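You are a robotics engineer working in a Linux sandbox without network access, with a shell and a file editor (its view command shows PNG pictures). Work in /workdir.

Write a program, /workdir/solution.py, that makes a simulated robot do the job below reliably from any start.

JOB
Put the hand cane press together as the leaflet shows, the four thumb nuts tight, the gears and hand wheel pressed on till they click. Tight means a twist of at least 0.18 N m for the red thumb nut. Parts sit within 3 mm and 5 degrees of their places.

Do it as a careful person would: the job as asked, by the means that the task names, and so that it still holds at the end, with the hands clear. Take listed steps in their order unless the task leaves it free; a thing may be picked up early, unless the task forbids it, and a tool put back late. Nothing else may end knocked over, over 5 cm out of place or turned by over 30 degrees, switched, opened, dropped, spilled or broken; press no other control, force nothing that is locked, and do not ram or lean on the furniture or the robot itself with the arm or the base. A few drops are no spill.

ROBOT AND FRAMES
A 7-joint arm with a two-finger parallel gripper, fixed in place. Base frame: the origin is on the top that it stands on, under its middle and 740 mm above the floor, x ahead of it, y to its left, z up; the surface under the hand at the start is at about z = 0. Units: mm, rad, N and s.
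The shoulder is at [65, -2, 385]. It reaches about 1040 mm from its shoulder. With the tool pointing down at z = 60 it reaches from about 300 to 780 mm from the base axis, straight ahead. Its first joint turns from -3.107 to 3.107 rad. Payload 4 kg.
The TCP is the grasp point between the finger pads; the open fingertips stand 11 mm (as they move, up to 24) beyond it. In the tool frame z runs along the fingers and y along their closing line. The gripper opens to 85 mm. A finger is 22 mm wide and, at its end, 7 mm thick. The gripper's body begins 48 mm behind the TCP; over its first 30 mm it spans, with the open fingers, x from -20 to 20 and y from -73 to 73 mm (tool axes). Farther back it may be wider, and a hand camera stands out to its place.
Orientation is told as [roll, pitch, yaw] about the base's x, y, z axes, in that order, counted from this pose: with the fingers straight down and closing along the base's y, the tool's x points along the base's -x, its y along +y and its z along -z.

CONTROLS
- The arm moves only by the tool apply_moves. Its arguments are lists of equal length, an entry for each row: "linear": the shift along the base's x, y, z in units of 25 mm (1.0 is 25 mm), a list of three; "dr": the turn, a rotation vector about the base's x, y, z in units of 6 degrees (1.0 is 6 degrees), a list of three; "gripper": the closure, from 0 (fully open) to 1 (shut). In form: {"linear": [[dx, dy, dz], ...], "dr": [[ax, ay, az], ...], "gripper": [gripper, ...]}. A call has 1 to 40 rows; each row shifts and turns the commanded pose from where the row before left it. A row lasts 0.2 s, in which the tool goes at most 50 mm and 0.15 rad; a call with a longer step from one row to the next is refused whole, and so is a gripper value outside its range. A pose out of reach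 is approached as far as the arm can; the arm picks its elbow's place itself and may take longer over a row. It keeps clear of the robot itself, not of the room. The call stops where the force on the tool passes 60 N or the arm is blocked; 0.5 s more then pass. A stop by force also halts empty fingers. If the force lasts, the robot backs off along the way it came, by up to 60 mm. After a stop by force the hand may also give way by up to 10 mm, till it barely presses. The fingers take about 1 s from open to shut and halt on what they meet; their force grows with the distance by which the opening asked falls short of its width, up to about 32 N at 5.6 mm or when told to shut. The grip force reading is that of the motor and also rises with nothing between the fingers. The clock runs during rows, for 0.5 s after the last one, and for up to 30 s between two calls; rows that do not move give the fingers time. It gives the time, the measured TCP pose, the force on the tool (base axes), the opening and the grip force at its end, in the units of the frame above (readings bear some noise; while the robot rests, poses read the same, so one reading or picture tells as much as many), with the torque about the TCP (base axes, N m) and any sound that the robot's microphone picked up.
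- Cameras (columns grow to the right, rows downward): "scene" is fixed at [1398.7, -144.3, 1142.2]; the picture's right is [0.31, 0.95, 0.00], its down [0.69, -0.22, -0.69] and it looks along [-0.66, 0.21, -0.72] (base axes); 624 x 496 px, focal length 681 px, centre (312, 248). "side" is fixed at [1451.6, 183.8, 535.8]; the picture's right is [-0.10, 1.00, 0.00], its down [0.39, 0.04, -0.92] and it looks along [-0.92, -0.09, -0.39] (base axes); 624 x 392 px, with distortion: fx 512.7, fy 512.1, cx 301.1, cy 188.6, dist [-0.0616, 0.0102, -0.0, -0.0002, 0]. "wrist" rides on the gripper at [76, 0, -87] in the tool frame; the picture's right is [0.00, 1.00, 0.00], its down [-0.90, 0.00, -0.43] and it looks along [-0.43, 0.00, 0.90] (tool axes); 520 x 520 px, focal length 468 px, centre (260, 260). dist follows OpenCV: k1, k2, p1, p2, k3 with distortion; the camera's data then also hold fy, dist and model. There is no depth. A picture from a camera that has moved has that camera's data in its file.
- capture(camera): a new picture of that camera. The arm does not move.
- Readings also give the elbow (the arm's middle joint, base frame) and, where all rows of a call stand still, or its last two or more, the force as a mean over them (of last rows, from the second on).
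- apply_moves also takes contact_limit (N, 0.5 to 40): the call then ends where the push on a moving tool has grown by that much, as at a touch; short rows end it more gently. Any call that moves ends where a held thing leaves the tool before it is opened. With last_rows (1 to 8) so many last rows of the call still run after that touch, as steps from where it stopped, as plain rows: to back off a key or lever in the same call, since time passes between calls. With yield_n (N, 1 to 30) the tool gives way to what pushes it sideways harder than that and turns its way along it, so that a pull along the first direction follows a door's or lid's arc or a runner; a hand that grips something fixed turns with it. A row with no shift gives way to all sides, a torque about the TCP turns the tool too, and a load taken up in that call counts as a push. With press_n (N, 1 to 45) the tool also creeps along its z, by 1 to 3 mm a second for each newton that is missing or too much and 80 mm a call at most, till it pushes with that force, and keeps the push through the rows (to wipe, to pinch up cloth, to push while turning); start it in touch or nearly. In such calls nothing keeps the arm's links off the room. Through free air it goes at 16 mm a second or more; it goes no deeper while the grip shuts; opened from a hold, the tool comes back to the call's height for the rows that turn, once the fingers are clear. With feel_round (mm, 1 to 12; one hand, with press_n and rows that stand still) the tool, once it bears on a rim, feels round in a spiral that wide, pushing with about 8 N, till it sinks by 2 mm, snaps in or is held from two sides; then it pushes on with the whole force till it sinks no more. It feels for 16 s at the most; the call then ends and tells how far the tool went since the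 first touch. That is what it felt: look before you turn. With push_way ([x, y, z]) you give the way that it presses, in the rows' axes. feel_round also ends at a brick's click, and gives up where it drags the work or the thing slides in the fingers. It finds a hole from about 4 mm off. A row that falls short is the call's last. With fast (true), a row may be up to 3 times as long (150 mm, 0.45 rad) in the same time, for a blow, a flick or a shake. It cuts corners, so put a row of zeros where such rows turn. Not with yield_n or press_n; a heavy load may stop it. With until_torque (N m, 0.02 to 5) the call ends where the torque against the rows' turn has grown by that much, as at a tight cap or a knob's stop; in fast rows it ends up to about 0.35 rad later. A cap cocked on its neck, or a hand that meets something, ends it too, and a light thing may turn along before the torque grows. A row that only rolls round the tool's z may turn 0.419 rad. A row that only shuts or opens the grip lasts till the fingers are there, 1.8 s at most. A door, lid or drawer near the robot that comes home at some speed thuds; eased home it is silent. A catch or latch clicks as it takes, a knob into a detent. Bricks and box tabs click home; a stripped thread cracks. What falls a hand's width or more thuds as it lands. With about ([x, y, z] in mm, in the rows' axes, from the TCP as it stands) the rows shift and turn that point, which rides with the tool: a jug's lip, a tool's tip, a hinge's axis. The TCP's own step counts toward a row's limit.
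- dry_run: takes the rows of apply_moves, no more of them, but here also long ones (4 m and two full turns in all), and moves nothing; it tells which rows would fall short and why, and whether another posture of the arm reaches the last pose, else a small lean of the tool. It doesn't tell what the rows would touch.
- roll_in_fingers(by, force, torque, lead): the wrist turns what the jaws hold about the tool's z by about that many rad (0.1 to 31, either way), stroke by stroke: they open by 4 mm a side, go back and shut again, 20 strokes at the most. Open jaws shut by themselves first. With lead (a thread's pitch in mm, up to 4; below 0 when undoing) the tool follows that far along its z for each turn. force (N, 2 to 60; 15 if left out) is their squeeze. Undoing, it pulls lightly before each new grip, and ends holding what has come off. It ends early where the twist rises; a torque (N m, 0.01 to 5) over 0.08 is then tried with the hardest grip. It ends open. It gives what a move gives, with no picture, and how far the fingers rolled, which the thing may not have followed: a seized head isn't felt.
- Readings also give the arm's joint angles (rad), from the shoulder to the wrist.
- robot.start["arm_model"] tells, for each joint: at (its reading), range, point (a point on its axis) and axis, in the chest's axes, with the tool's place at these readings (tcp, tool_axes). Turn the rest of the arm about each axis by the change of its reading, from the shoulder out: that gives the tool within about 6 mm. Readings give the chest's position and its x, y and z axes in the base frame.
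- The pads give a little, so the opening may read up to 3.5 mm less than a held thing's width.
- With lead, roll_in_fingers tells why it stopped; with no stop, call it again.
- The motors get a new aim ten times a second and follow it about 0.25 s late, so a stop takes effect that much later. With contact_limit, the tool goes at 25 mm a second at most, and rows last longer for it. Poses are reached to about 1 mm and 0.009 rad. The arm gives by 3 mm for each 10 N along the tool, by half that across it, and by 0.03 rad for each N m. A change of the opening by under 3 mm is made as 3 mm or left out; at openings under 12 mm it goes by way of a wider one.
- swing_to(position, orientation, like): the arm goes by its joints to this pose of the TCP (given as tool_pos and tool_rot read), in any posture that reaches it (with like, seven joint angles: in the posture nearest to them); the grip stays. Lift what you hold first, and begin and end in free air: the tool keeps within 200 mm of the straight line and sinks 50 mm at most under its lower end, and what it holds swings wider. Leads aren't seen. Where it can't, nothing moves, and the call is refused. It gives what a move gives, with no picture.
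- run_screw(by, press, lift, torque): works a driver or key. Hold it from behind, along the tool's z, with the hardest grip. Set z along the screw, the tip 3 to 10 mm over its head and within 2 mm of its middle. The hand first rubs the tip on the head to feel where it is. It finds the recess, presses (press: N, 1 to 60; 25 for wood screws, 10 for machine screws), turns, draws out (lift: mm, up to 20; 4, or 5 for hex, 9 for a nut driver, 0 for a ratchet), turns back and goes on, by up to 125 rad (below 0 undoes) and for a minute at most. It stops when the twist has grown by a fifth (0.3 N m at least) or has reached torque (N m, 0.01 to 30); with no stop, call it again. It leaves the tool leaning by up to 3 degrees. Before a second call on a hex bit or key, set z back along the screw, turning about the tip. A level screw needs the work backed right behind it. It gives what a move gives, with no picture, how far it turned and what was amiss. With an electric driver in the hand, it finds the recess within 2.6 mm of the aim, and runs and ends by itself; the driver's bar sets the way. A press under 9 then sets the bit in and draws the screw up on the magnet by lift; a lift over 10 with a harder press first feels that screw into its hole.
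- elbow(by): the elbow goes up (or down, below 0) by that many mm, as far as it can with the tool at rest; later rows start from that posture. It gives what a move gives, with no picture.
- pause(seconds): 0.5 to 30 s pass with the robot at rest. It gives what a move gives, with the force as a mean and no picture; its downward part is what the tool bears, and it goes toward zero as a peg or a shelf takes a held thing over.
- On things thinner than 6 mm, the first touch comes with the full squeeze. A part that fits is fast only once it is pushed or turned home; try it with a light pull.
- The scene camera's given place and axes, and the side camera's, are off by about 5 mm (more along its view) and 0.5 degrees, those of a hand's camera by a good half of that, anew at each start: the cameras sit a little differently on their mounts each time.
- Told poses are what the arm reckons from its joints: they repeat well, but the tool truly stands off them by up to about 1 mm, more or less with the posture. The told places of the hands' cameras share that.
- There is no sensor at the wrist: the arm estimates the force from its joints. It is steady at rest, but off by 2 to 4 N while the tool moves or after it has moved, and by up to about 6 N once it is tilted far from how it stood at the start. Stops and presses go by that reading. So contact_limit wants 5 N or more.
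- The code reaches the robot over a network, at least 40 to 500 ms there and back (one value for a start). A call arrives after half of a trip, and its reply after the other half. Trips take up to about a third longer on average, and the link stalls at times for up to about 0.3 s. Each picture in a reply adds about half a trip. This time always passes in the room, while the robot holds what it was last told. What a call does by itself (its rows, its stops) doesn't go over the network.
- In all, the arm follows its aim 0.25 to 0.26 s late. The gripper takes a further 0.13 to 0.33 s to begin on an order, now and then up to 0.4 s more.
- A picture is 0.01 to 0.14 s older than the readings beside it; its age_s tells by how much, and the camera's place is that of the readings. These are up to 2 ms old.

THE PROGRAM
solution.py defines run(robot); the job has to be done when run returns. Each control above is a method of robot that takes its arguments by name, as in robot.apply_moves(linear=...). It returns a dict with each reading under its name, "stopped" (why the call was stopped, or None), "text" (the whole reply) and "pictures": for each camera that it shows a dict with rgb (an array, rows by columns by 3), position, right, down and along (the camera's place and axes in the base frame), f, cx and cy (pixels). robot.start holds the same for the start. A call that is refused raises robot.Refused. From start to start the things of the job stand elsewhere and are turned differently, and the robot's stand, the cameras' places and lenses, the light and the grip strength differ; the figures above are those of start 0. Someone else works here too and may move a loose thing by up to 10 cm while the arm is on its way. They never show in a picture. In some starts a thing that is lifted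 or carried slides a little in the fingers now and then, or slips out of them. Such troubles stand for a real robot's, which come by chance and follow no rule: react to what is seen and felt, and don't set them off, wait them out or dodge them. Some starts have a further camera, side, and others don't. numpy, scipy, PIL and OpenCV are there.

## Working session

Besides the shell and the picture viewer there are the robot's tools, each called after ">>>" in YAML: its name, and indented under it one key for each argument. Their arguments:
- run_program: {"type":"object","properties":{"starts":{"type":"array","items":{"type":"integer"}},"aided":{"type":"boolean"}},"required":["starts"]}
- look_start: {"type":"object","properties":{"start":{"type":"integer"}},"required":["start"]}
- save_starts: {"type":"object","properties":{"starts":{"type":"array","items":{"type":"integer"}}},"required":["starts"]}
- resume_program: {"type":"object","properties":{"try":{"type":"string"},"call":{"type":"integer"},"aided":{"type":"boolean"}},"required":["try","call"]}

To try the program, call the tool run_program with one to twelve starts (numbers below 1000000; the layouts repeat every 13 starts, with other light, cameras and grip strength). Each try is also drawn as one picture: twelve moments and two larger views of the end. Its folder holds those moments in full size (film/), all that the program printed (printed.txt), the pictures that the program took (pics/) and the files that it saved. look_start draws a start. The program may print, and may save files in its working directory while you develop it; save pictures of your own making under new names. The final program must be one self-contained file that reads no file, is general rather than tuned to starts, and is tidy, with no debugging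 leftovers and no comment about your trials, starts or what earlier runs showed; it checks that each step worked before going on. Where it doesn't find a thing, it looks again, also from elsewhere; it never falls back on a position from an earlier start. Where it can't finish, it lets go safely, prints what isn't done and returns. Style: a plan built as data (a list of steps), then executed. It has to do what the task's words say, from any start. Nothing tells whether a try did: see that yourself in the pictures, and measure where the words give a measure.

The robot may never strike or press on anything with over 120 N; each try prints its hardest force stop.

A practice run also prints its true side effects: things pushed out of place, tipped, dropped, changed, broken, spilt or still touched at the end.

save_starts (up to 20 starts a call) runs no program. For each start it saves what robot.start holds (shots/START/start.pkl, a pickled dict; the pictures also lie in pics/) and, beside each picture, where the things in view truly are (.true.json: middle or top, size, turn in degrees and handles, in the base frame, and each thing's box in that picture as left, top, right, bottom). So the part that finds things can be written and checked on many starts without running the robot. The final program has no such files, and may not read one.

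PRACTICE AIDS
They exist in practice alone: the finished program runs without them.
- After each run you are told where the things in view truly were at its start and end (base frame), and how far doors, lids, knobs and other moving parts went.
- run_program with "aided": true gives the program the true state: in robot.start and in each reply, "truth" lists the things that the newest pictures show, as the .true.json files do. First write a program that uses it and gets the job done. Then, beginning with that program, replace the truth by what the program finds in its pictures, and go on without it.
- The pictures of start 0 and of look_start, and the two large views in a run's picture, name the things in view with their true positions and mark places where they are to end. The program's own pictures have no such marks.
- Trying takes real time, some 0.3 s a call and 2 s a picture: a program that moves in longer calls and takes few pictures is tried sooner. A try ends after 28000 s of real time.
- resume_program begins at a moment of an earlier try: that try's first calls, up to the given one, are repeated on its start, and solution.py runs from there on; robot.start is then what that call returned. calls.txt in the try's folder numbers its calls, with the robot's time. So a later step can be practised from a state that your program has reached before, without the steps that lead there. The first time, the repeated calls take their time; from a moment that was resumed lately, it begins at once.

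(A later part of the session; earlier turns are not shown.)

```bash
cd /workdir && cat src/f_eyes.py
```

```text
from e_world import *  # part

# ---------------------------------------------------------------------- eyes

LEVEL_CAMERA = pose(turn=np.c_[Y, Z, X])
SPINS = {BRASS_GEAR: 3, BLACK_GEAR: 3, WHEEL: 24}
SEARCH_ORDER = ((WHEEL,), (PAN, SIEVE), (FLUTED, GROOVED), (YOKE,), (BRASS_GEAR, BRONZE), (BLACK_GEAR, BLACK), (NUT,), (WHITE,))


def open_share(points, eye, others):
    """The share of the points that no body hides from an eye."""
    hidden = np.zeros(len(points), bool)
    for body in others:
        if body.may_block(points, eye):
            local = inverse(body.T)
            hidden |= body.kind.shape.blocks(carry(local, points), carry(local, eye))
    return 1 - hidden.mean()


def level(T):
    """The pose, stood upright on the table."""
    return shift(*T[:2, 3]) @ spin(Z, math.atan2(T[1, 0], T[0, 0]))


class Eyes:
    """Finds things with the cameras and enters them on the table."""

    def __init__(self, pilot):
        self.pilot, self.arm, self.table = pilot, pilot.arm, pilot.table
        self.lens = inverse(self.arm.now) @ View(self.arm.robot.start["pictures"]["wrist"]).told
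        self.mount, self.white = np.eye(4), None

    def snap(self):
        picture = self.arm.robot.capture(camera="wrist")["pictures"]["wrist"]
        return View(picture, self.mount, Body(fingers(round(self.arm.gap)), self.arm.now), self.white)

    def viewpoints(self, target, distances, earlier, toward):
        """Tool poses from which the wrist camera faces a point, with their costs, the cheapest first."""
        backward = np.cross(unit((target - self.arm.shoulder) * (1, 1, 0)), Z)
        sights = [unit(target - view.eye) for view in earlier]
        found = []
        for turn, lean, pitch in itertools.product(round_about(Z, 18), (0, 12, 25, 38), (64.4, 48, 78)):
            facing = pose(target) @ spin(backward, lean * RAD) @ turn @ spin(Y, pitch * RAD) @ LEVEL_CAMERA
            alike = sum(max(0, 50 - math.acos(min(1, sight @ facing[:3, 2])) / RAD) / 8 for sight in sights)
            astray = 0 if toward is None else 8 * norm(facing[:3, 2] - toward)
            for rank, distance in enumerate(distances):
                T = facing @ shift(z=-distance) @ inverse(self.lens)
                cost = (self.arm.strain(T) + lean / 15 + abs(pitch - 64.4) / 22 + 0.7 * rank + alike + astray
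                        + 0.2 * norm(turn_between(self.arm.aim, T)))
                if cost < math.inf and facing[2, 2] < -0.5:
                    found.append((cost, T))
        return sorted(found, key=lambda viewpoint: viewpoint[0])

    def look(self, target, distances, count=1, points=None, blockers=(), toward=None):
        """Pictures of a place from different sides, in which the blockers hide few of the points."""
        views = []
        for _ in range(count):
            best, least = None, math.inf
            for cost, T in self.viewpoints(target, distances, views, toward):
                if cost >= least:
                    break
                if blockers:
                    cost += 6 * (1 - open_share(points, (T @ self.lens)[:3, 3], blockers))
                if cost < least and self.pilot.room(T, self.arm.gap, self.pilot.held, cap=25) >= 25:
                    best, least = T, cost
            if best is not None:
                self.pilot.travel(best)
                views.append(self.snap())
        return views

    def frame_hints(self):
        """Places where the frame may stand: as the scene camera has it, then as the wrist camera sweeps the table."""
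        scene = View(self.arm.robot.capture(camera="scene")["pictures"]["scene"])
        for frame in search({FRAME: 2}, [scene], (450, 0), 750, least=0.45):
            yield frame.middle
        for bearing in (0, -35, 35, -70, 70):
            yield carry(spin(Z, bearing * RAD), (580, 0, 90))

    def find_frame(self):
        """Finds the frame, and by it the camera's place on the hand and the table's colour."""
        for hint in self.frame_hints():
            views = self.look(hint, (470, 400))
            found = views and search({FRAME: 1}, views, hint, 300, least=0.6)
            if found:
                break
        else:
            raise Trouble("the frame is not to be seen")
        views += self.look(found[0].middle, (330, 380), 4)
        T = level(found[0].T)
        for leeway, reaches in ((10, (16, 11, 8, 5, 3)), (2, (5, 3, 2, 2))):
            T = fit(FRAME.shape, T, views, spread_of(T, [leeway, leeway, 0.1], [0.001, 0.001, leeway / 100]), reaches,
                    mount_spread=[3, 3, 5, 0.005, 0.005, 0.005])[0]
        self.mount = inverse(views[0].told) @ views[0].camera
        ring = carry(T, np.c_[circle(150, count=200), np.zeros(200)])
        self.white = np.median(np.vstack([view.rgb[view.cells(view.pixels(ring[view.shows(ring)]))] for view in views]), 0)
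        self.table.frame = Body(FRAME, max((level(T) @ turn for turn in half_turns(Z)), key=lambda T: self.label_red(T, views)))

    @staticmethod
    def label_red(T, views):
        """How red the pictures are where a frame at this pose has its label."""
        label = carry(T, [(x, -76, BASE_TOP + 1) for x in range(-40, 41, 4)])
        return sum((view.tint("red")[view.cells(view.pixels(label))] * view.shows(label, [Body(FRAME, T)])).sum() for view in views)

    def find_furniture(self):
        """Finds the boards and the leaflet around the frame."""
        frame = self.table.frame
        views = []
        for turn in round_about(Z, 6):
            way = carry(turn, -unit(frame.T[:3, 3]))
            views += self.look(frame.T[:3, 3] + 290 * way + 60 * Z, (640, 560, 480), toward=unit(way - 1.5 * Z))
        self.table.boards = search({BOARD: 2}, views, frame.middle, 520, [frame], least=0.45)

        def facing_frame(kind, place, _):
            away = unit((place - frame.middle) * (1, 1, 0))
            return [rest for rest in kind.rests if rest[:3, 1] @ away > 0.6]

        self.table.fixtures += search({LEAFLET: 1}, views, frame.middle, 560, [frame], least=0.35, turns=facing_frame)
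        self.table.level = 0.0
        return views

    def review_frame(self):
        """Finds the frame anew, at or near where it stood, and gives the pictures taken for that."""
        table = self.table
        views = self.look(table.frame.middle, (440, 400, 360), 3)
        frame = self.refit(table.frame, views, table.press()[1:], [3, 3, 0.5], 0.002)
        if frame.rating < 0.75:
            for found in search({FRAME: 1}, views, frame.middle, 160, least=0.5):
                T = min((level(found.T) @ turn for turn in half_turns(Z)), key=lambda T: norm(turn_between(T, table.frame.T)))
                seated = [Body(body.kind, T @ body.T) for body in table.seated.values()]
                frame = max(frame, self.refit(Body(FRAME, T), views, seated, [3, 3, 0.5], 0.002), key=lambda body: body.rating)
        note("frame", round(frame.rating, 2), offset(table.frame.T, frame.T).round(2))
        if frame.rating < 0.6:
            raise Trouble("the frame is not to be seen")
        table.frame.T = level(frame.T)
        return views

    def take_stock(self, wanted, views=()):
        """Finds the loose parts on and around the boards; wanted tells how many there are of each kind."""
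        table = self.table
        views = [*views, *(view for board in table.boards for view in self.look(board.middle, (470, 420), 3))]
        table.boards = search({BOARD: 2}, views, table.frame.middle, 520, [table.frame], least=0.45)
        earlier, table.loose = table.loose, []
        for group in SEARCH_ORDER:
            counts = {kind: wanted[kind] for kind in group if wanted[kind]}
            table.loose += search(counts, views, table.frame.middle, 560, table.bodies(), table.boards)
        for part in table.loose:
            part.T = part.kind.same_way(part.T, self.likely_pose(part, earlier))
            if part.kind in RACKS and part.kind not in table.berths and abs(part.T[2, 0]) < 0.3:
                table.berths[part.kind] = part.T
                table.fixtures.append(Body(RACKS[part.kind], level(part.T)))

    def likely_pose(self, part, earlier):
        """A pose that tells which way round a part with like ends lies.

        A gear is as it was last known or, in the kit, turned as the wheel and the rollers are. Other
        parts are upright, or have toppled away from a board.
        """
        known = [body for body in earlier if body.kind is part.kind and norm(body.middle - part.middle) < 30]
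        if known:
            return known[0].T
        if part.kind in RACKS:
            return next((body.T for body in earlier + self.table.loose if body.kind in (WHEEL, GROOVED, FLUTED)), part.T)
        return tip_onto(Z, unit(Z + sum(downhill(part.middle, 60, self.table.boards)) / 2))

    def study(self, part, distances, span):
        """Looks at where a loose part was last seen; if it is within the span, its pose is renewed."""
        table, kind = self.table, part.kind
        others = table.bodies(part)
        views = self.look(part.middle, distances, 2, carry(part.T, kind.shape.filling[:25]), others)
        found = max([self.refit(part, views, others, [2, 2, 1], 0.03), *search({kind: 1}, views, part.middle, span, others, table.boards)],
                    key=lambda body: body.rating)
        if found.rating < 0.66:
            return False
        part.T = kind.same_way(found.T, part.T)
        self.review_neighbours(part, views)
        return True

    def review_neighbours(self, part, views):
        """Looks whether a loose part that is not seen in its place has come to lie next to this one."""
        table = self.table
        near = [body for body in table.loose if body is not part and norm(body.middle - part.middle) < 200]
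        unseen = [body for body in near if self.refit(body, views, table.bodies(body), [1.5, 1.5, 1], 0.02).rating < 0.6]
        if not unseen:
            return
        others = [body for body in table.bodies() if body not in unseen]
        for found in search(Counter(body.kind for body in unseen), views, part.middle, 90, others, table.boards, least=0.8, patience=1):
            body = min((body for body in unseen if body.kind is found.kind), key=lambda body: norm(body.middle - found.middle))
            body.T = body.kind.same_way(found.T, body.T)
            unseen.remove(body)

    def locate(self, part):
        """Finds a loose part exactly, at or near where it was last seen."""
        close = (260, 320) if part.kind.shape.radius > 50 else (200, 260, 320)
        if not (self.study(part, close, 30) or (self.study(part, (420, 360), 150) and self.study(part, close, 30))):
            raise Trouble("the part is not to be seen")

    def refit(self, body, views, others, leeway, tilt, enough=None):
        """A body that is known to a few mm, fitted anew; leeway is in mm along the base's axes."""
        shape = body.kind.shape
        spread = spread_of(body.T, leeway, [tilt, tilt, max(tilt, max(leeway) / 100)], shape.middle)
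        T, poses = fit(shape, body.T, views, spread, reaches_for(2 * max(leeway), body.middle, views), others)
        return Body(body.kind, T, rate(body.kind, poses, views, others, enough))

    def register(self, views, others):
        """Renews the frame's pose from close pictures, and sets their cameras right by it."""
        frame = self.table.frame
        spread = spread_of(frame.T, [2, 2, 0.5], [0.002, 0.002, 0.015])
        T, poses = fit(FRAME.shape, frame.T, views, spread, reaches_for(4, frame.middle, views), others)
        note("register", round(rate(FRAME, poses, views, others, 0.2), 2), offset(frame.T, T).round(3))
        if rate(FRAME, poses, views, others, 0.2) < 0.6:
            raise Trouble("the frame is not where it was")
        frame.T = level(T)
        for view, seen in zip(views, poses):
            view.camera, view.slack = frame.T @ inverse(seen) @ view.camera, 0.3

    def part_at_seat(self, step, seat):
        """The step's part as close pictures show it at a seat (frame's axes) or on its way in; None if they do not."""
        table = self.table
        part = Body(step.kind, table.frame.T @ seat)
        table.loose.append(part)
        try:
            views = self.look(part.middle, (240, 300, 360), 2, carry(part.T, step.kind.shape.lifted[::7]), table.press())
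        finally:
            table.loose.remove(part)
        self.register(views, table.press()[1:] + [part])
        out, others = table.frame.T[:3, :3] @ step.out, table.press()
        for distance in (0, *np.geomspace(4, step.lead + 8, 8)):
            guesses = [Body(step.kind, pose(distance * out) @ table.frame.T @ seat @ turn) for turn in round_about(X, SPINS.get(step.kind, 1))]
            part = max(part, *(self.refit(guess, views, others, [2, 2, 2], 0.03) for guess in guesses), key=lambda body: body.rating)
            if part.rating > 0.88:
                break
        show("check", views, [part], part, others)
        return part if part.rating > 0.7 else None

    def held_part(self, view, others):
        """The held part as a picture shows it: where it was last known or, if that is much likelier, slid in the fingers."""
        tool, held = self.arm.now, self.pilot.held
        kind, pivot = held.kind, carry(inverse(held.T), (0, 0, fingertip(self.arm.gap) - 6))

        def near(down, aside, tip):
            guess = tool @ shift(aside, 0, down) @ held.T @ turned_at(pivot, spin(held.T[1, :3], tip))
            spread = spread_of(guess, [1, 1, 1], [0.015, 0.06, 0.015], pivot, tool[:3, :3])
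            T, poses = fit(kind.shape, guess, [view], spread, (14, 9, 6, 4, 3, 2), others)
            return Body(kind, T, rate(kind, poses, [view], others))

        usual = near(0, 0, 0)
        if usual.rating > 0.85:
            return usual
        slid = max(itertools.starmap(near, itertools.product((-4, 0, 4, 8), (-4, 0, 4), (-0.3, -0.15, 0, 0.15, 0.3))),
                   key=lambda body: body.rating)
        return slid if slid.rating > max(0.7, usual.rating + 0.08) else usual
```

```bash
cd /workdir && cat src/g_plan.py
```

```text
from f_eyes import *  # part

# ---------------------------------------------------------------------- plan


class Step(NamedTuple):
    """One part to mount, and how. Its seat and the way out of it are in the frame's axes. The part meets its guides
    `lead` mm from the seat, is clear of the press from `clear` mm on, and slides home by itself from `drop` mm."""
    name: str
    kind: Kind
    method: str
    seat: np.ndarray
    out: np.ndarray
    lead: float
    clear: float
    drop: float = 0.0


def from_above(name, kind, method, place, guides_top, drop=0.0, overhang=14.0):
    height = place[2]
    return Step(name, kind, method, pose(place), Z, guides_top - height, STUD_TOP + overhang - height, drop)


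def on_shaft(name, kind, place, axle, shaft_end, depth):
    return Step(name, kind, "press_on", shift(place, 0, axle), X, shaft_end + depth - place, shaft_end + depth - place + 25)


def pair(name, kind, height, guides_top, drop=0.0):
    return [from_above(f"{name} on the {side} side", kind, "lay", (s * POST_X, 0, height), guides_top, drop)
            for s, side in zip(SIDES, ("drive", "far"))]


LOWER_AXLE, UPPER_AXLE = SLOT_FLOOR + 19.6, SLOT_FLOOR + 65.6

PLAN = [
    from_above("juice pan", PAN, "lay", (0, 0, BASE_TOP), BASE_TOP + 6.5),
    from_above("pulp sieve", SIEVE, "lay", (0, 0, BASE_TOP + 17.2), BASE_TOP + 23.2),
    *pair("bronze bearing", BRONZE, SLOT_FLOOR, POST_TOP, drop=30),
    from_above("grooved roller", GROOVED, "lay", (0, 0, LOWER_AXLE), LOWER_AXLE + 22, overhang=25),
    *pair("white spacer bearing", WHITE, SLOT_FLOOR + 20, POST_TOP),
    from_above("fluted roller", FLUTED, "lay", (0, 0, UPPER_AXLE), UPPER_AXLE + 22, overhang=25),
    *pair("black pressure bearing", BLACK, SLOT_FLOOR + 66, POST_TOP),
    *pair("yoke", YOKE, POST_TOP, STUD_TOP),
    *[from_above(f"thumb nut {k + 1}", NUT, "screw", (s * POST_X, t * STUD_Y, POST_TOP + 10.8), STUD_TOP + 1, overhang=24)
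      for k, (s, t) in enumerate(((1, 1), (-1, -1), (1, -1), (-1, 1)))],
    on_shaft("brass gear", BRASS_GEAR, 86.7, LOWER_AXLE, 92.4, 6),
    on_shaft("black gear", BLACK_GEAR, 86.7, UPPER_AXLE, 113.8, 6),
    on_shaft("hand wheel", WHEEL, 104, UPPER_AXLE, 113.8, 10.3),
]


# ------------------------------------------------------------ choosing grips

HOVER = 40.0
HUB_FACES = {BRASS_GEAR: 6.0, BLACK_GEAR: 6.0, WHEEL: 9.7}
LENS_PLACE = (76, 0, -87)


class Choice(NamedTuple):
    """How a part is moved: the grip, the opening to come with, and the part's pose where it is to go."""
    cost: float
    grip: Grip = None
    gap: float = None
    target: np.ndarray = None


def back(T, distance):
    return T @ shift(z=-distance)


def in_sight(kind, T, tool, table):
    """The share of a part at a pose that the press leaves open to the wrist camera."""
    return open_share(carry(T, kind.shape.filling[:20]), carry(tool, LENS_PLACE), table.press())


def pinch(room):
    """The cost of having only so much room."""
    return math.inf if room < 0.3 else max(0, 6 - room) ** 2 / 12


def cheapest(options, extra_cost):
    """Of (cost, item) pairs in rising order, the one that is cheapest with its extra cost, which is slow to reckon."""
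    best, least = None, math.inf
    for cost, item in options:
        if cost >= least:
            break
        cost += extra_cost(item)
        if cost < least:
            best, least = item, cost
    return least, best


def remembered(function):
    """The function, with its results kept for poses and numbers that come again."""
    known = {}

    def recall(*given):
        key = (np.round(np.hstack([np.ravel(value) for value in given]), 2) + 0.0).tobytes()
        if key not in known:
            known[key] = function(*given)
        return known[key]
    return recall


class Planner:
    """Chooses how to move a loose part to its seat for a step: in one grip, or by way of a free spot."""

    def __init__(self, pilot, part, step):
        self.pilot, self.arm, self.table = pilot, pilot.arm, pilot.table
        self.part, self.kind, self.step = part, part.kind, step
        self.twins = self.kind.twins[::3 if len(self.kind.twins) > 60 else 1]
        self.mount_strain, self.mount_room = remembered(self.mount_strain), remembered(self.mount_room)
        self.pick_room, self.onward = remembered(self.pick_room), remembered(self.onward)

    def pick_strain(self, T):
        if T[2, 2] > -0.45:
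            return math.inf
        return max(self.arm.strain(P) for P in (T, back(T, HOVER), shift(z=25) @ T)) + 2 * (1 + T[2, 2])

    def pick_room(self, T, width):
        """The cost of the lack of room for the hand on the table, and the opening with which it is least."""
        costs = []
        for spare in (9, 6, 3.5):
            gap, room = min(width + 2 * spare, OPEN_GAP), 6.0
            for distance, opening in ((0, width), (0, gap), (12, gap), (25, gap), (HOVER, gap)):
                if room > 0:
                    room = self.pilot.room(back(T, distance), opening, but=self.part, cap=room, floor=3)
            costs.append((pinch(room) + (9 - spare) / 6, gap))
            if room >= 5:
                break
        return min(costs)

    def way_in(self, T):
        """From a tool pose at the seat, the poses from the deepest that is needed to the one clear of the press."""
        out = self.table.frame.T[:3, :3] @ self.step.out
        return [pose(out * distance) @ T for distance in np.linspace(self.step.drop, self.step.clear, 5)]

    def mount_strain(self, T):
        if T[2, 2] > -0.4:
            return math.inf
        short_turn = max(0, -2 * self.arm.posture(T).joints[6]) if self.step.method == "screw" else 0
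        return max(self.arm.strain(P) for P in self.way_in(T)[::4]) + 2 * (1 + T[2, 2]) + short_turn

    def mount_room(self, T, width):
        room = 6.0
        for P, gap in itertools.product(self.way_in(T), (width, width + 10)):
            if room > 0:
                room = self.pilot.room(P, gap, but=self.part, cap=room)
        return pinch(room)

    def mount_view(self, T, target):
        """The cost of the press hiding the part from the camera as it meets its guides."""
        away = pose(self.table.frame.T[:3, :3] @ self.step.out * (self.step.lead + 5))
        return 1.5 * (1 - in_sight(self.kind, away @ target, away @ T, self.table)) ** 2

    def direct(self, lying=None):
        """The best way to take the part straight to its seat from where it lies."""
        lying = self.part.T if lying is None else lying
        targets = self.table.seat(self.step) @ self.twins
        options = []
        for grip in GRIPS[self.kind]:
            cost = grip.cost + self.pick_strain(lying @ grip.T) if grip.mounts else math.inf
            if cost < math.inf:
                options += [(cost + self.mount_strain(target @ grip.T), (grip, target)) for target in targets]

        def lack_of_room(option):
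            grip, target = option
            cost = self.mount_room(target @ grip.T, grip.width)
            if cost < math.inf:
                cost += self.pick_room(lying @ grip.T, grip.width)[0] + self.mount_view(target @ grip.T, target)
            return cost

        cost, best = cheapest(sorted(options, key=lambda option: option[0]), lack_of_room)
        return Choice(cost, best[0], self.pick_room(lying @ best[0].T, best[0].width)[1], best[1]) if best else Choice(cost)

    def push(self, gap):
        """The best tool pose from which the fingertips, on either side of the shaft, push the part home."""
        seat = self.table.seat(self.step)
        face = pose(self.part.T[:3, 3], seat[:3, :3]) @ shift(HUB_FACES[self.kind], 0, 0)
        options = []
        for turn, tilt, side in itertools.product(range(-40, 41, 10), (10, 15, 20, 28, 36, 45), SIDES):
            T = (face @ spin(X, turn * RAD) @ shift(z=-3) @ spin(Y, tilt * RAD) @ shift(11, 0, fingertip(gap))
                 @ pose(turn=TOOL_DOWN) @ spin(Z, (1 - side) * math.pi / 2))
            options.append((self.mount_strain(T) + abs(turn) / 40 - tilt / 45, T))

        def lack_of_room(T):
            out = seat[:3, 0]
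            own = min(apart(body, self.part, 6) for body in self.pilot.movers(pose(4 * out) @ T, gap, None))
            return pinch(min(own + 2, *(self.pilot.room(pose(way * out) @ T, gap, but=self.part, cap=6) for way in (-4, 10, 25))))

        return cheapest(sorted(options, key=lambda option: option[0]), lack_of_room)[1]

    def lean(self, lying):
        """By what angle the part leans from the way it stands in the press."""
        return math.acos(np.clip((lying @ self.kind.twins)[:, 2, 2].max(), -1, 1))

    def onward(self, lying):
        """What it costs to get the part to its seat from a pose at a free spot."""
        lean = self.lean(lying)
        return min(self.direct(lying).cost, 12) if lean < 0.2 else 12 + 4 * lean

    def rests(self):
        """Poses in which the part can be left at the best few free spots, each with its least cost."""
        kind = self.kind

        def drawback(spot, room):
            upright = min(self.pick_strain(pose(spot + 25 * Z, (turn @ pose(turn=TOOL_DOWN))[:3, :3])) for turn in half_turns(Z))
            return min(upright, 6) + max(0, 70 - room) / 25 + norm(spot - self.part.middle) / 1000

        spots = []
        for cost, spot in sorted(((drawback(*free), free[0]) for free in self.table.free_spots(self.part)), key=lambda item: item[0]):
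            if len(spots) < 3 and all(norm(spot - other) > 50 for _, other in spots):
                spots.append((cost, spot))
        for (cost, spot), rest, flip in itertools.product(spots, kind.rests, kind.flips):
            T = pose(spot) @ rest @ flip @ pose(-kind.shape.middle)
            T = shift(z=rise(kind.shape, T, self.table.boards)[0]) @ T
            if self.lean(T) > 0.2:
                yield cost - spots[0][0] + self.onward(T), T
            elif kind.stands:
                yield cost - spots[0][0] + 3 * (kind in RACKS), T

    def relay(self, hold=None):
        """The best way to take the part to a free spot from which it is easily mounted.

        It may also go into its rack or, with the hold that the hand has on it now, back to where it came from.
        """
        grips, rests = [hold] if hold else GRIPS[self.kind], list(self.rests())
        if hold and norm((self.part.middle - self.table.frame.middle)[:2]) > 125:
            rests.append((-1.0, self.part.T))
        if self.kind in self.table.berths:
            rests += [(0.0, self.table.berths[self.kind] @ flip) for flip in self.kind.flips]
        taking = np.array([0.0 if hold else grip.cost + self.pick_strain(self.part.T @ grip.T) for grip in grips])
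        grips, taking = list(itertools.compress(grips, taking < math.inf)), taking[taking < math.inf]
        if not (grips and rests):
            return Choice(math.inf)
        targets = np.array([T for _, T in rests])[:, None] @ self.twins
        upward = targets[:, :, 2, :3] @ np.array([grip.T[:3, 2] for grip in grips]).T
        costs = np.array([cost for cost, _ in rests])[:, None, None] + taking + np.where(upward < -0.45, 2 * (1 + upward), math.inf)
        order = np.argsort(costs, None)
        take_room = functools.cache(lambda g: (0.0, None) if hold else self.pick_room(self.part.T @ grips[g].T, grips[g].width))
        options = ((cost, (r, t, g)) for cost, r, t, g in zip(costs.flat[order], *np.unravel_index(order, costs.shape))
                   if cost == math.inf or take_room(g)[0] < math.inf)

        def other_costs(option):
            r, t, g = option
            T = targets[r, t] @ grips[g].T
            cost = take_room(g)[0] + self.pick_strain(T) - 2 * (1 + T[2, 2])
            if cost < math.inf and self.lean(targets[r, t]) < 0.2 and not hold:
                cost += self.onward(rests[r][1])
            return cost + self.pick_room(T, grips[g].width)[0] if cost < math.inf else cost

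        cost, best = cheapest(itertools.islice(options, 1500), other_costs)
        return Choice(cost, grips[best[2]], take_room(best[2])[1], targets[best[:2]]) if best else Choice(cost)
```

```bash
cd /workdir && cat src/h_job.py
```

```text
from g_plan import *  # part

# ----------------------------------------------------------------------- job

ATTEMPTS = 6
AWKWARD = 5.0
TOLERANCES = {"lay": 2.8, "screw": 2.0, "press_on": 3.5}
TIGHT = 0.35


class Job:
    """Carries out the steps."""

    def __init__(self, robot):
        self.arm, self.table = Arm(robot), Table()
        self.pilot = Pilot(self.arm, self.table)
        self.eyes = Eyes(self.pilot)
        self.troubles = (Trouble, robot.Refused)
        self.taken = None    # the part that was last picked up, as it lay
        self.parted = None   # that part, as it was when it left the fingers unplanned or at its seat
        self.fast = False    # whether it has clicked or been found tight

    def survey(self):
        for attempt in range(3):
            try:
                self.eyes.find_frame()
                self.eyes.find_furniture()
                return self.eyes.take_stock(self.wanted())
            except self.troubles as trouble:
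                print(f"survey: {trouble}")
        raise Trouble("gave up on the survey")

    def wanted(self):
        return Counter(step.kind for step in PLAN if step.name not in self.table.seated)

    def carry_out(self, step):
        """Mounts a step's part; after any trouble it looks at the table anew and tries again."""
        for attempt in range(ATTEMPTS):
            try:
                if attempt:
                    self.recover(step)
                if step.name not in self.table.seated:
                    target = self.fetch(step).target
                    getattr(self, step.method)(step, target)
                    if not self.settle(step, target):
                        raise Trouble("the part is not in its seat")
                return
            except self.troubles as trouble:
                print(f"{step.name}: {trouble}")
                note("TROUBLE", trouble, self.arm.now[:3, 3].round())
        raise Trouble(f"gave up on the {step.name}")

    def recover(self, step):
        """Frees the hand and finds the frame and the loose parts again."""
        self.free_hand(step)
        views = self.eyes.review_frame()
        if self.parted:
            seat = self.table.seat(step)
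            if norm((self.parted.middle - seat[:3, 3])[:2]) < 100 and self.settle(step, seat):
                return
        if self.parted:
            views += self.eyes.look(self.parted.middle * (1, 1, 0), (420, 360), 2)
        self.eyes.take_stock(self.wanted(), views)
        self.parted = None

    def free_hand(self, step):
        """Draws the hand back from the press, and sets down what it holds."""
        arm, pilot = self.arm, self.pilot
        arm.aim = arm.now
        if pilot.held and arm.gap < 4:
            self.parted, pilot.held = Body(pilot.held.kind, arm.now @ pilot.held.T), None
        if pilot.held:
            self.draw_out(step)
            relay = Planner(pilot, self.taken, step_for(self.taken)).relay(Grip(inverse(pilot.held.T), arm.gap, 0.0, False))
            if not relay.grip:
                raise Trouble("there is nowhere to set the part down")
            self.set_down(self.taken, relay.target)
        pilot.go(pilot.raised(arm.aim, STUD_TOP + 30))
        arm.set_gap(OPEN_GAP)

    def draw_out(self, step):
        """Takes the held part back out of its guides, if it is at its seat."""
        held, seat = self.arm.now @ self.pilot.held.T, self.table.seat(step)
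        out = self.table.frame.T[:3, :3] @ step.out
        depth = (held - seat)[:3, 3] @ out
        if depth < step.clear and norm((held - seat)[:3, 3] - depth * out) < 30:
            self.pilot.go(self.arm.within_reach(pose(out * (step.clear - depth)) @ self.arm.aim), 12)

    def finish(self):
        """Leaves the hand empty and clear of the work, and tells what is not done."""
        left = [step for step in PLAN if step.name not in self.table.seated]
        try:
            self.free_hand((left or PLAN)[0])
            self.pilot.go(self.pilot.raised(self.arm.aim, 320))
        except self.troubles as trouble:
            print(f"clearing the hand: {trouble}")
        print("not done: " + ", ".join(step.name for step in left) if left else "The press is put together.")

    # Taking a part and setting it down

    def fetch(self, step):
        """Takes a part in a grip with which it can be mounted, by way of free spots if need be."""
        parts = [part for part in self.table.loose if part.kind is step.kind]
        if not parts:
            raise Trouble("the part is not to be seen")
        part = min(parts, key=lambda part: Planner(self.pilot, part, step).direct().cost)
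        for _ in range(5):
            self.arm.set_gap(OPEN_GAP)
            self.eyes.locate(part)
            planner = Planner(self.pilot, part, step)
            direct = planner.direct()
            relay = planner.relay() if direct.cost > AWKWARD else Choice(math.inf)
            note("choice", round(direct.cost, 2), round(relay.cost, 2))
            if direct.cost < relay.cost + 2:
                self.pick(part, direct, step)
                return direct
            if relay.grip:
                self.pick(part, relay, step)
                self.set_down(part, relay.target)
            else:
                self.make_room(part)
        raise Trouble("the part cannot be gripped for mounting")

    def make_room(self, part):
        """Moves the nearest loose part that can be moved out of the way."""
        for other in sorted(self.table.loose, key=lambda other: apart(part, other, 100)):
            if other is not part and apart(part, other, 100) < 70:
                self.eyes.locate(other)
                relay = Planner(self.pilot, other, step_for(other)).relay()
                if relay.grip:
                    self.pick(other, relay, step_for(other))
                    return self.set_down(other, relay.target)
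        raise Trouble("the part cannot be gripped")

    def pick(self, part, choice, step):
        arm, pilot, table = self.arm, self.pilot, self.table
        note("pick", round(choice.gap), round(choice.grip.cost, 1), (part.T @ choice.grip.T)[:3, 2].round(2), (inverse(self.table.frame.T) @ choice.target @ choice.grip.T)[:3, 2].round(2))
        arm.set_gap(choice.gap)
        pilot.travel(back(part.T @ choice.grip.T, HOVER))
        seen = self.eyes.refit(part, [self.eyes.snap()], table.bodies(part), [1, 1, 0.5], 0.015)
        note("hover", round(seen.rating, 2), offset(part.T, seen.T).round(2))
        if seen.rating < 0.55:
            raise Trouble("the part is no longer where it was")
        part.T = seen.T
        T = part.T @ choice.grip.T
        pilot.go(back(T, 20), rest=False)
        if arm.line(T, 5, contact_limit=9) and offset(arm.now, T)[2] > 2.5:
            pilot.go(back(T, HOVER))
            raise Trouble("the fingers met something")
        arm.set_gap(0)
        note("gripped", arm.gap, choice.grip.width, offset(T, arm.now).round(2))
        if abs(arm.gap - choice.grip.width + 1) > 3.5:
            arm.set_gap(choice.gap)
            pilot.go(back(T, HOVER))
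            raise Trouble("the grip is not on the part")
        table.loose.remove(part)
        self.taken, self.parted, self.fast = part, None, False
        pilot.held = Body(part.kind, inverse(arm.now) @ part.T)
        pilot.held.T[1, 3] = inverse(choice.grip.T)[1, 3]
        self.draw_out(step)
        pilot.go(arm.within_reach(shift(z=45) @ arm.aim), 15)

    def let_go(self):
        """Opens the fingers a little, and gives the part as it then stands."""
        part = Body(self.pilot.held.kind, self.arm.now @ self.pilot.held.T)
        self.pilot.held = None
        self.arm.set_gap(self.arm.gap + 11)
        return part

    def set_down(self, part, target):
        """Sets the held part down on the table."""
        arm, pilot = self.arm, self.pilot
        pilot.travel(arm.within_reach(shift(z=28) @ target @ inverse(pilot.held.T)))
        view = self.eyes.snap()
        seen = self.eyes.held_part(view, self.table.bodies())
        note("carried", round(seen.rating, 2), offset(self.arm.now @ pilot.held.T, seen.T).round(2))
        show("carried", [view], [seen])
        held = inverse(arm.now) @ seen.T if seen.rating > 0.6 else pilot.held.T
        home = target @ inverse(held)
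        pilot.go(shift(z=18) @ home, rest=False)
        stopped = arm.line(shift(z=-0.5) @ home, 4, contact_limit=6)
        note("down", stopped, offset(home, arm.now).round(1))
        pilot.check_hold()
        part.T = arm.now @ held
        self.table.loose.append(part)
        self.let_go()
        pilot.go(back(arm.aim, HOVER), 15)

    # Mounting a part

    def sight(self, step, target):
        """The tool pose that has the held part in its seat, from a picture of it and, as far as it shows, the frame."""
        table, pilot = self.table, self.pilot
        view = self.eyes.snap()
        held = self.eyes.held_part(view, table.press())
        others = table.press()[1:] + [held]
        frame = self.eyes.refit(table.frame, [view], others, [1.2, 1.2, 0.5], 0.002, 0.1)
        note("sight", round(held.rating, 2), offset(self.arm.now @ pilot.held.T, held.T).round(2), round(frame.rating, 2), offset(table.frame.T, frame.T).round(3))
        show("sight", [view], [held, frame], others=[held] + table.press()[1:])
        if held.rating < 0.5:
            held = Body(held.kind, self.arm.now @ pilot.held.T)
            if view.shows(carry(held.T, held.kind.shape.filling), table.press()).mean() > 0.25:
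                raise Trouble("the part has shifted in the fingers")
        if frame.rating < 0.4 and view.shows(carry(frame.T, FRAME.shape.filling), others).mean() > 0.5:
            raise Trouble("the frame is not where it was")
        pilot.held = Body(held.kind, inverse(self.arm.now) @ held.T)
        seat = frame.T @ inverse(table.frame.T) @ target if frame.rating > 0.75 else target
        return seat @ inverse(pilot.held.T)

    def bring(self, step, target):
        """Brings the held part to where it enters its guides; gives the tool pose that has it in its seat."""
        out = self.table.frame.T[:3, :3] @ step.out
        before = [shift(z=height) @ pose(out * step.clear) @ target for height in (0, 40, 80)]
        before = next((T for T in before if in_sight(step.kind, T, T @ inverse(self.pilot.held.T), self.table) > 0.6), before[-1])
        self.pilot.travel(self.arm.within_reach(before @ inverse(self.pilot.held.T)))
        home = self.sight(step, target)
        self.pilot.go(pose(out * step.clear) @ home, 15, rest=False)
        self.pilot.ease(pose(out * (step.lead + 5)) @ home)
        return self.sight(step, target), out

    def enter(self, step, home, out):
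        """Moves the held part into its guides, feeling for them if it has to."""
        arm, held = self.arm, self.pilot.held
        overhang = home[:3, :3] @ (fingertip(arm.gap) * Z - held.middle)
        entry = pose(0.02 * (overhang - out * (overhang @ out))) @ home
        self.pilot.go(pose(out * (step.lead + 2.5)) @ entry)
        note("entry", offset(pose(out * (step.lead + 2.5)) @ entry, arm.now).round(2))
        stopped = arm.line(pose(out * max(step.lead - 8, 2)) @ entry, 3, contact_limit=7)
        short = (arm.now[:3, 3] - home[:3, 3]) @ out
        note("entered", stopped, round(short, 1), "lead", round(step.lead))
        self.pilot.check_hold()
        if stopped and short > step.lead - 2.5:
            arm.follow([arm.aim] * 3, press_n=8, feel_round=3, push_way=(-out).tolist())
            short = (arm.now[:3, 3] - home[:3, 3]) @ out
            note("felt", round(short, 1), offset(home, arm.now).round(2))
            if short > step.lead - 2.5:
                raise Trouble("the part does not go in")
            return pose(-short * out) @ arm.now
        return home

    def lay(self, step, target):
        """Lowers the held part into its seat and lets go."""
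        arm = self.arm
        home, out = self.bring(step, target)
        home = self.enter(step, home, out)
        depth = next(depth for depth in np.arange(-2, step.clear, 2.0)
                     if self.pilot.room(pose(out * depth) @ home, arm.gap + 10, cap=3) > 1.5 or depth >= step.drop)
        stopped = arm.line(pose(out * depth) @ home, 5, contact_limit=7)
        note("laid", depth, stopped, offset(home, arm.now).round(2), arm.force)
        self.pilot.check_hold()
        if (arm.now[:3, 3] - home[:3, 3]) @ out > max(depth, 0) + 5:
            raise Trouble("the part sticks on its way in")
        self.parted, self.fast = self.let_go(), True
        self.pilot.go(pose(out * step.clear) @ home)

    def screw(self, step, target):
        """Sets the held nut on its stud, starts the thread, and turns the nut down till it is tight."""
        arm, pilot = self.arm, self.pilot
        home, out = self.bring(step, target)
        seat = home @ pilot.held.T
        self.enter(step, home, out)
        note("on stud", offset(home, arm.now).round(2), arm.force, arm.joints[6])
        turns = np.arange(0.14, min(3.0, arm.joints[6] + 2.8), 0.14)
        arm.follow([turned_at(seat[:3, 3], spin(-out, turn)) @ arm.aim for turn in turns], press_n=5)
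        note("started", len(turns), (inverse(seat) @ arm.now)[:3, 3].round(2), arm.force, arm.joints[6])
        pilot.check_hold()
        self.parted = self.let_go()
        self.run_down(seat, np.clip((self.parted.T - seat)[:3, 3] @ out, 0, step.lead))

    def run_down(self, seat, height):
        """Rolls a nut that stands so high above its seat down its thread, till the twist tells that it is tight."""
        arm, out = self.arm, seat[:3, 2]
        for _ in range(6):
            upright = tip_onto(arm.now[:3, 2], -out) @ arm.now
            grasp = pose(seat[:3, 3] + out * (height + 5 + fingertip(NUT_WIDTH)), upright[:3, :3])
            self.pilot.go(grasp)
            stopped = arm.roll(31, TIGHT, THREAD_PITCH)
            height = max(0.0, height - arm.reply["fingers rolled"] / (2 * math.pi) * THREAD_PITCH)
            note("rolled", round(height, 1), (inverse(seat) @ arm.now)[:3, 3].round(2), arm.force, arm.reply["ft_torque"])
            if stopped and "torque asked" in stopped:
                self.fast = True
                break
        self.pilot.go(pose(out * HOVER) @ arm.aim)

    def press_on(self, step, target):
        """Slides the held part onto its shaft and pushes till it clicks; a light pull then centres the roller again."""
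        home, out = self.bring(step, target)
        home = self.enter(step, home, out)
        self.shove(home, out, (12, 21))
        self.pilot.check_hold()
        self.arm.line(pose(out * 3 * self.fast) @ self.arm.now, 2)
        note("pulled", round((self.arm.now - home)[:3, 3] @ out, 1), self.arm.force @ out)
        self.parted = self.let_go()
        self.pilot.go(pose(out * step.clear) @ home)

    def shove(self, T, out, forces):
        """Pushes past a tool pose, with one force after another, till something clicks."""
        self.arm.clicked = False
        for force in forces:
            if not self.arm.clicked:
                self.arm.line(pose(-out * (5 + 0.7 * force)) @ T, 3, contact_limit=force)
                note("shoved", force, round((self.arm.now - T)[:3, 3] @ out, 1), self.arm.clicked)
        self.fast = self.arm.clicked

    # Checking a part, and making it fast

    def settle(self, step, target):
        """Looks at a step's seat, and makes fast a part that is loose on its stud or shaft. Tells whether it is seated."""
        table = self.table
        seat = inverse(table.frame.T) @ target
        for tried in range(3):
            self.arm.set_gap(OPEN_GAP)
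            part = self.eyes.part_at_seat(step, seat)
            if not part:
                return False
            seen = inverse(table.frame.T) @ part.T
            miss = carry(seen, step.kind.shape.middle) - carry(seat, step.kind.shape.middle)
            depth, aside = miss @ step.out, norm(np.cross(miss, step.out))
            askew = norm(np.cross(seen[:3, 0], X)) if step.method == "press_on" else step.kind.turn_apart(seat, seen)
            note("check", round(part.rating, 2), miss.round(1), round(askew / RAD, 1), self.fast)
            if (self.fast or step.method == "lay") and norm(miss) < TOLERANCES[step.method] and askew < 4.5 * RAD:
                table.seated[step.name], self.parted = Body(step.kind, seen), None
                return True
            if step.method == "lay" or aside > 3 or depth > step.lead - 1 or tried == 2:
                break
            if step.method == "screw":
                self.tighten(step, part, table.frame.T @ seat, depth)
            elif not self.push_home(step, part):
                part.T = part.T @ step.kind.flips[-1]
                break
        self.parted = None
        table.astray.append(part)
        return False

    def tighten(self, step, nut, seat, height):
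        """Comes down over a nut that is on its stud, and runs it down."""
        grasps = [seat @ turn @ shift(z=height + 5 + fingertip(NUT_WIDTH)) @ pose(turn=TOOL_DOWN) for turn in round_about(Z, 12)]
        self.arm.set_gap(NUT_WIDTH + 14)
        self.pilot.travel(back(min(grasps, key=lambda T: abs(self.arm.posture(T).joints[6] - 1)), HOVER))
        self.run_down(seat, max(height, 0))

    def push_home(self, step, part):
        """Pushes a part along its shaft with the fingertips; tells whether it clicked."""
        out = self.table.frame.T[:3, 0]
        T = Planner(self.pilot, part, step).push(22)
        if T is not None:
            self.arm.set_gap(22)
            self.pilot.travel(pose(out * 25) @ T, [part])
            self.shove(pose(-out * max(0, (part.T - self.table.seat(step))[:3, 3] @ out)) @ T, out, (12, 21, 30))
            self.pilot.go(pose(out * 25) @ T, 8)
        return self.fast


def step_for(part):
    return next(step for step in PLAN if step.kind is part.kind)


def run(robot):
    job = Job(robot)
    try:
        job.survey()
        for step in PLAN:
            job.carry_out(step)
    except Trouble as trouble:
        print(trouble)
    job.finish()
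```

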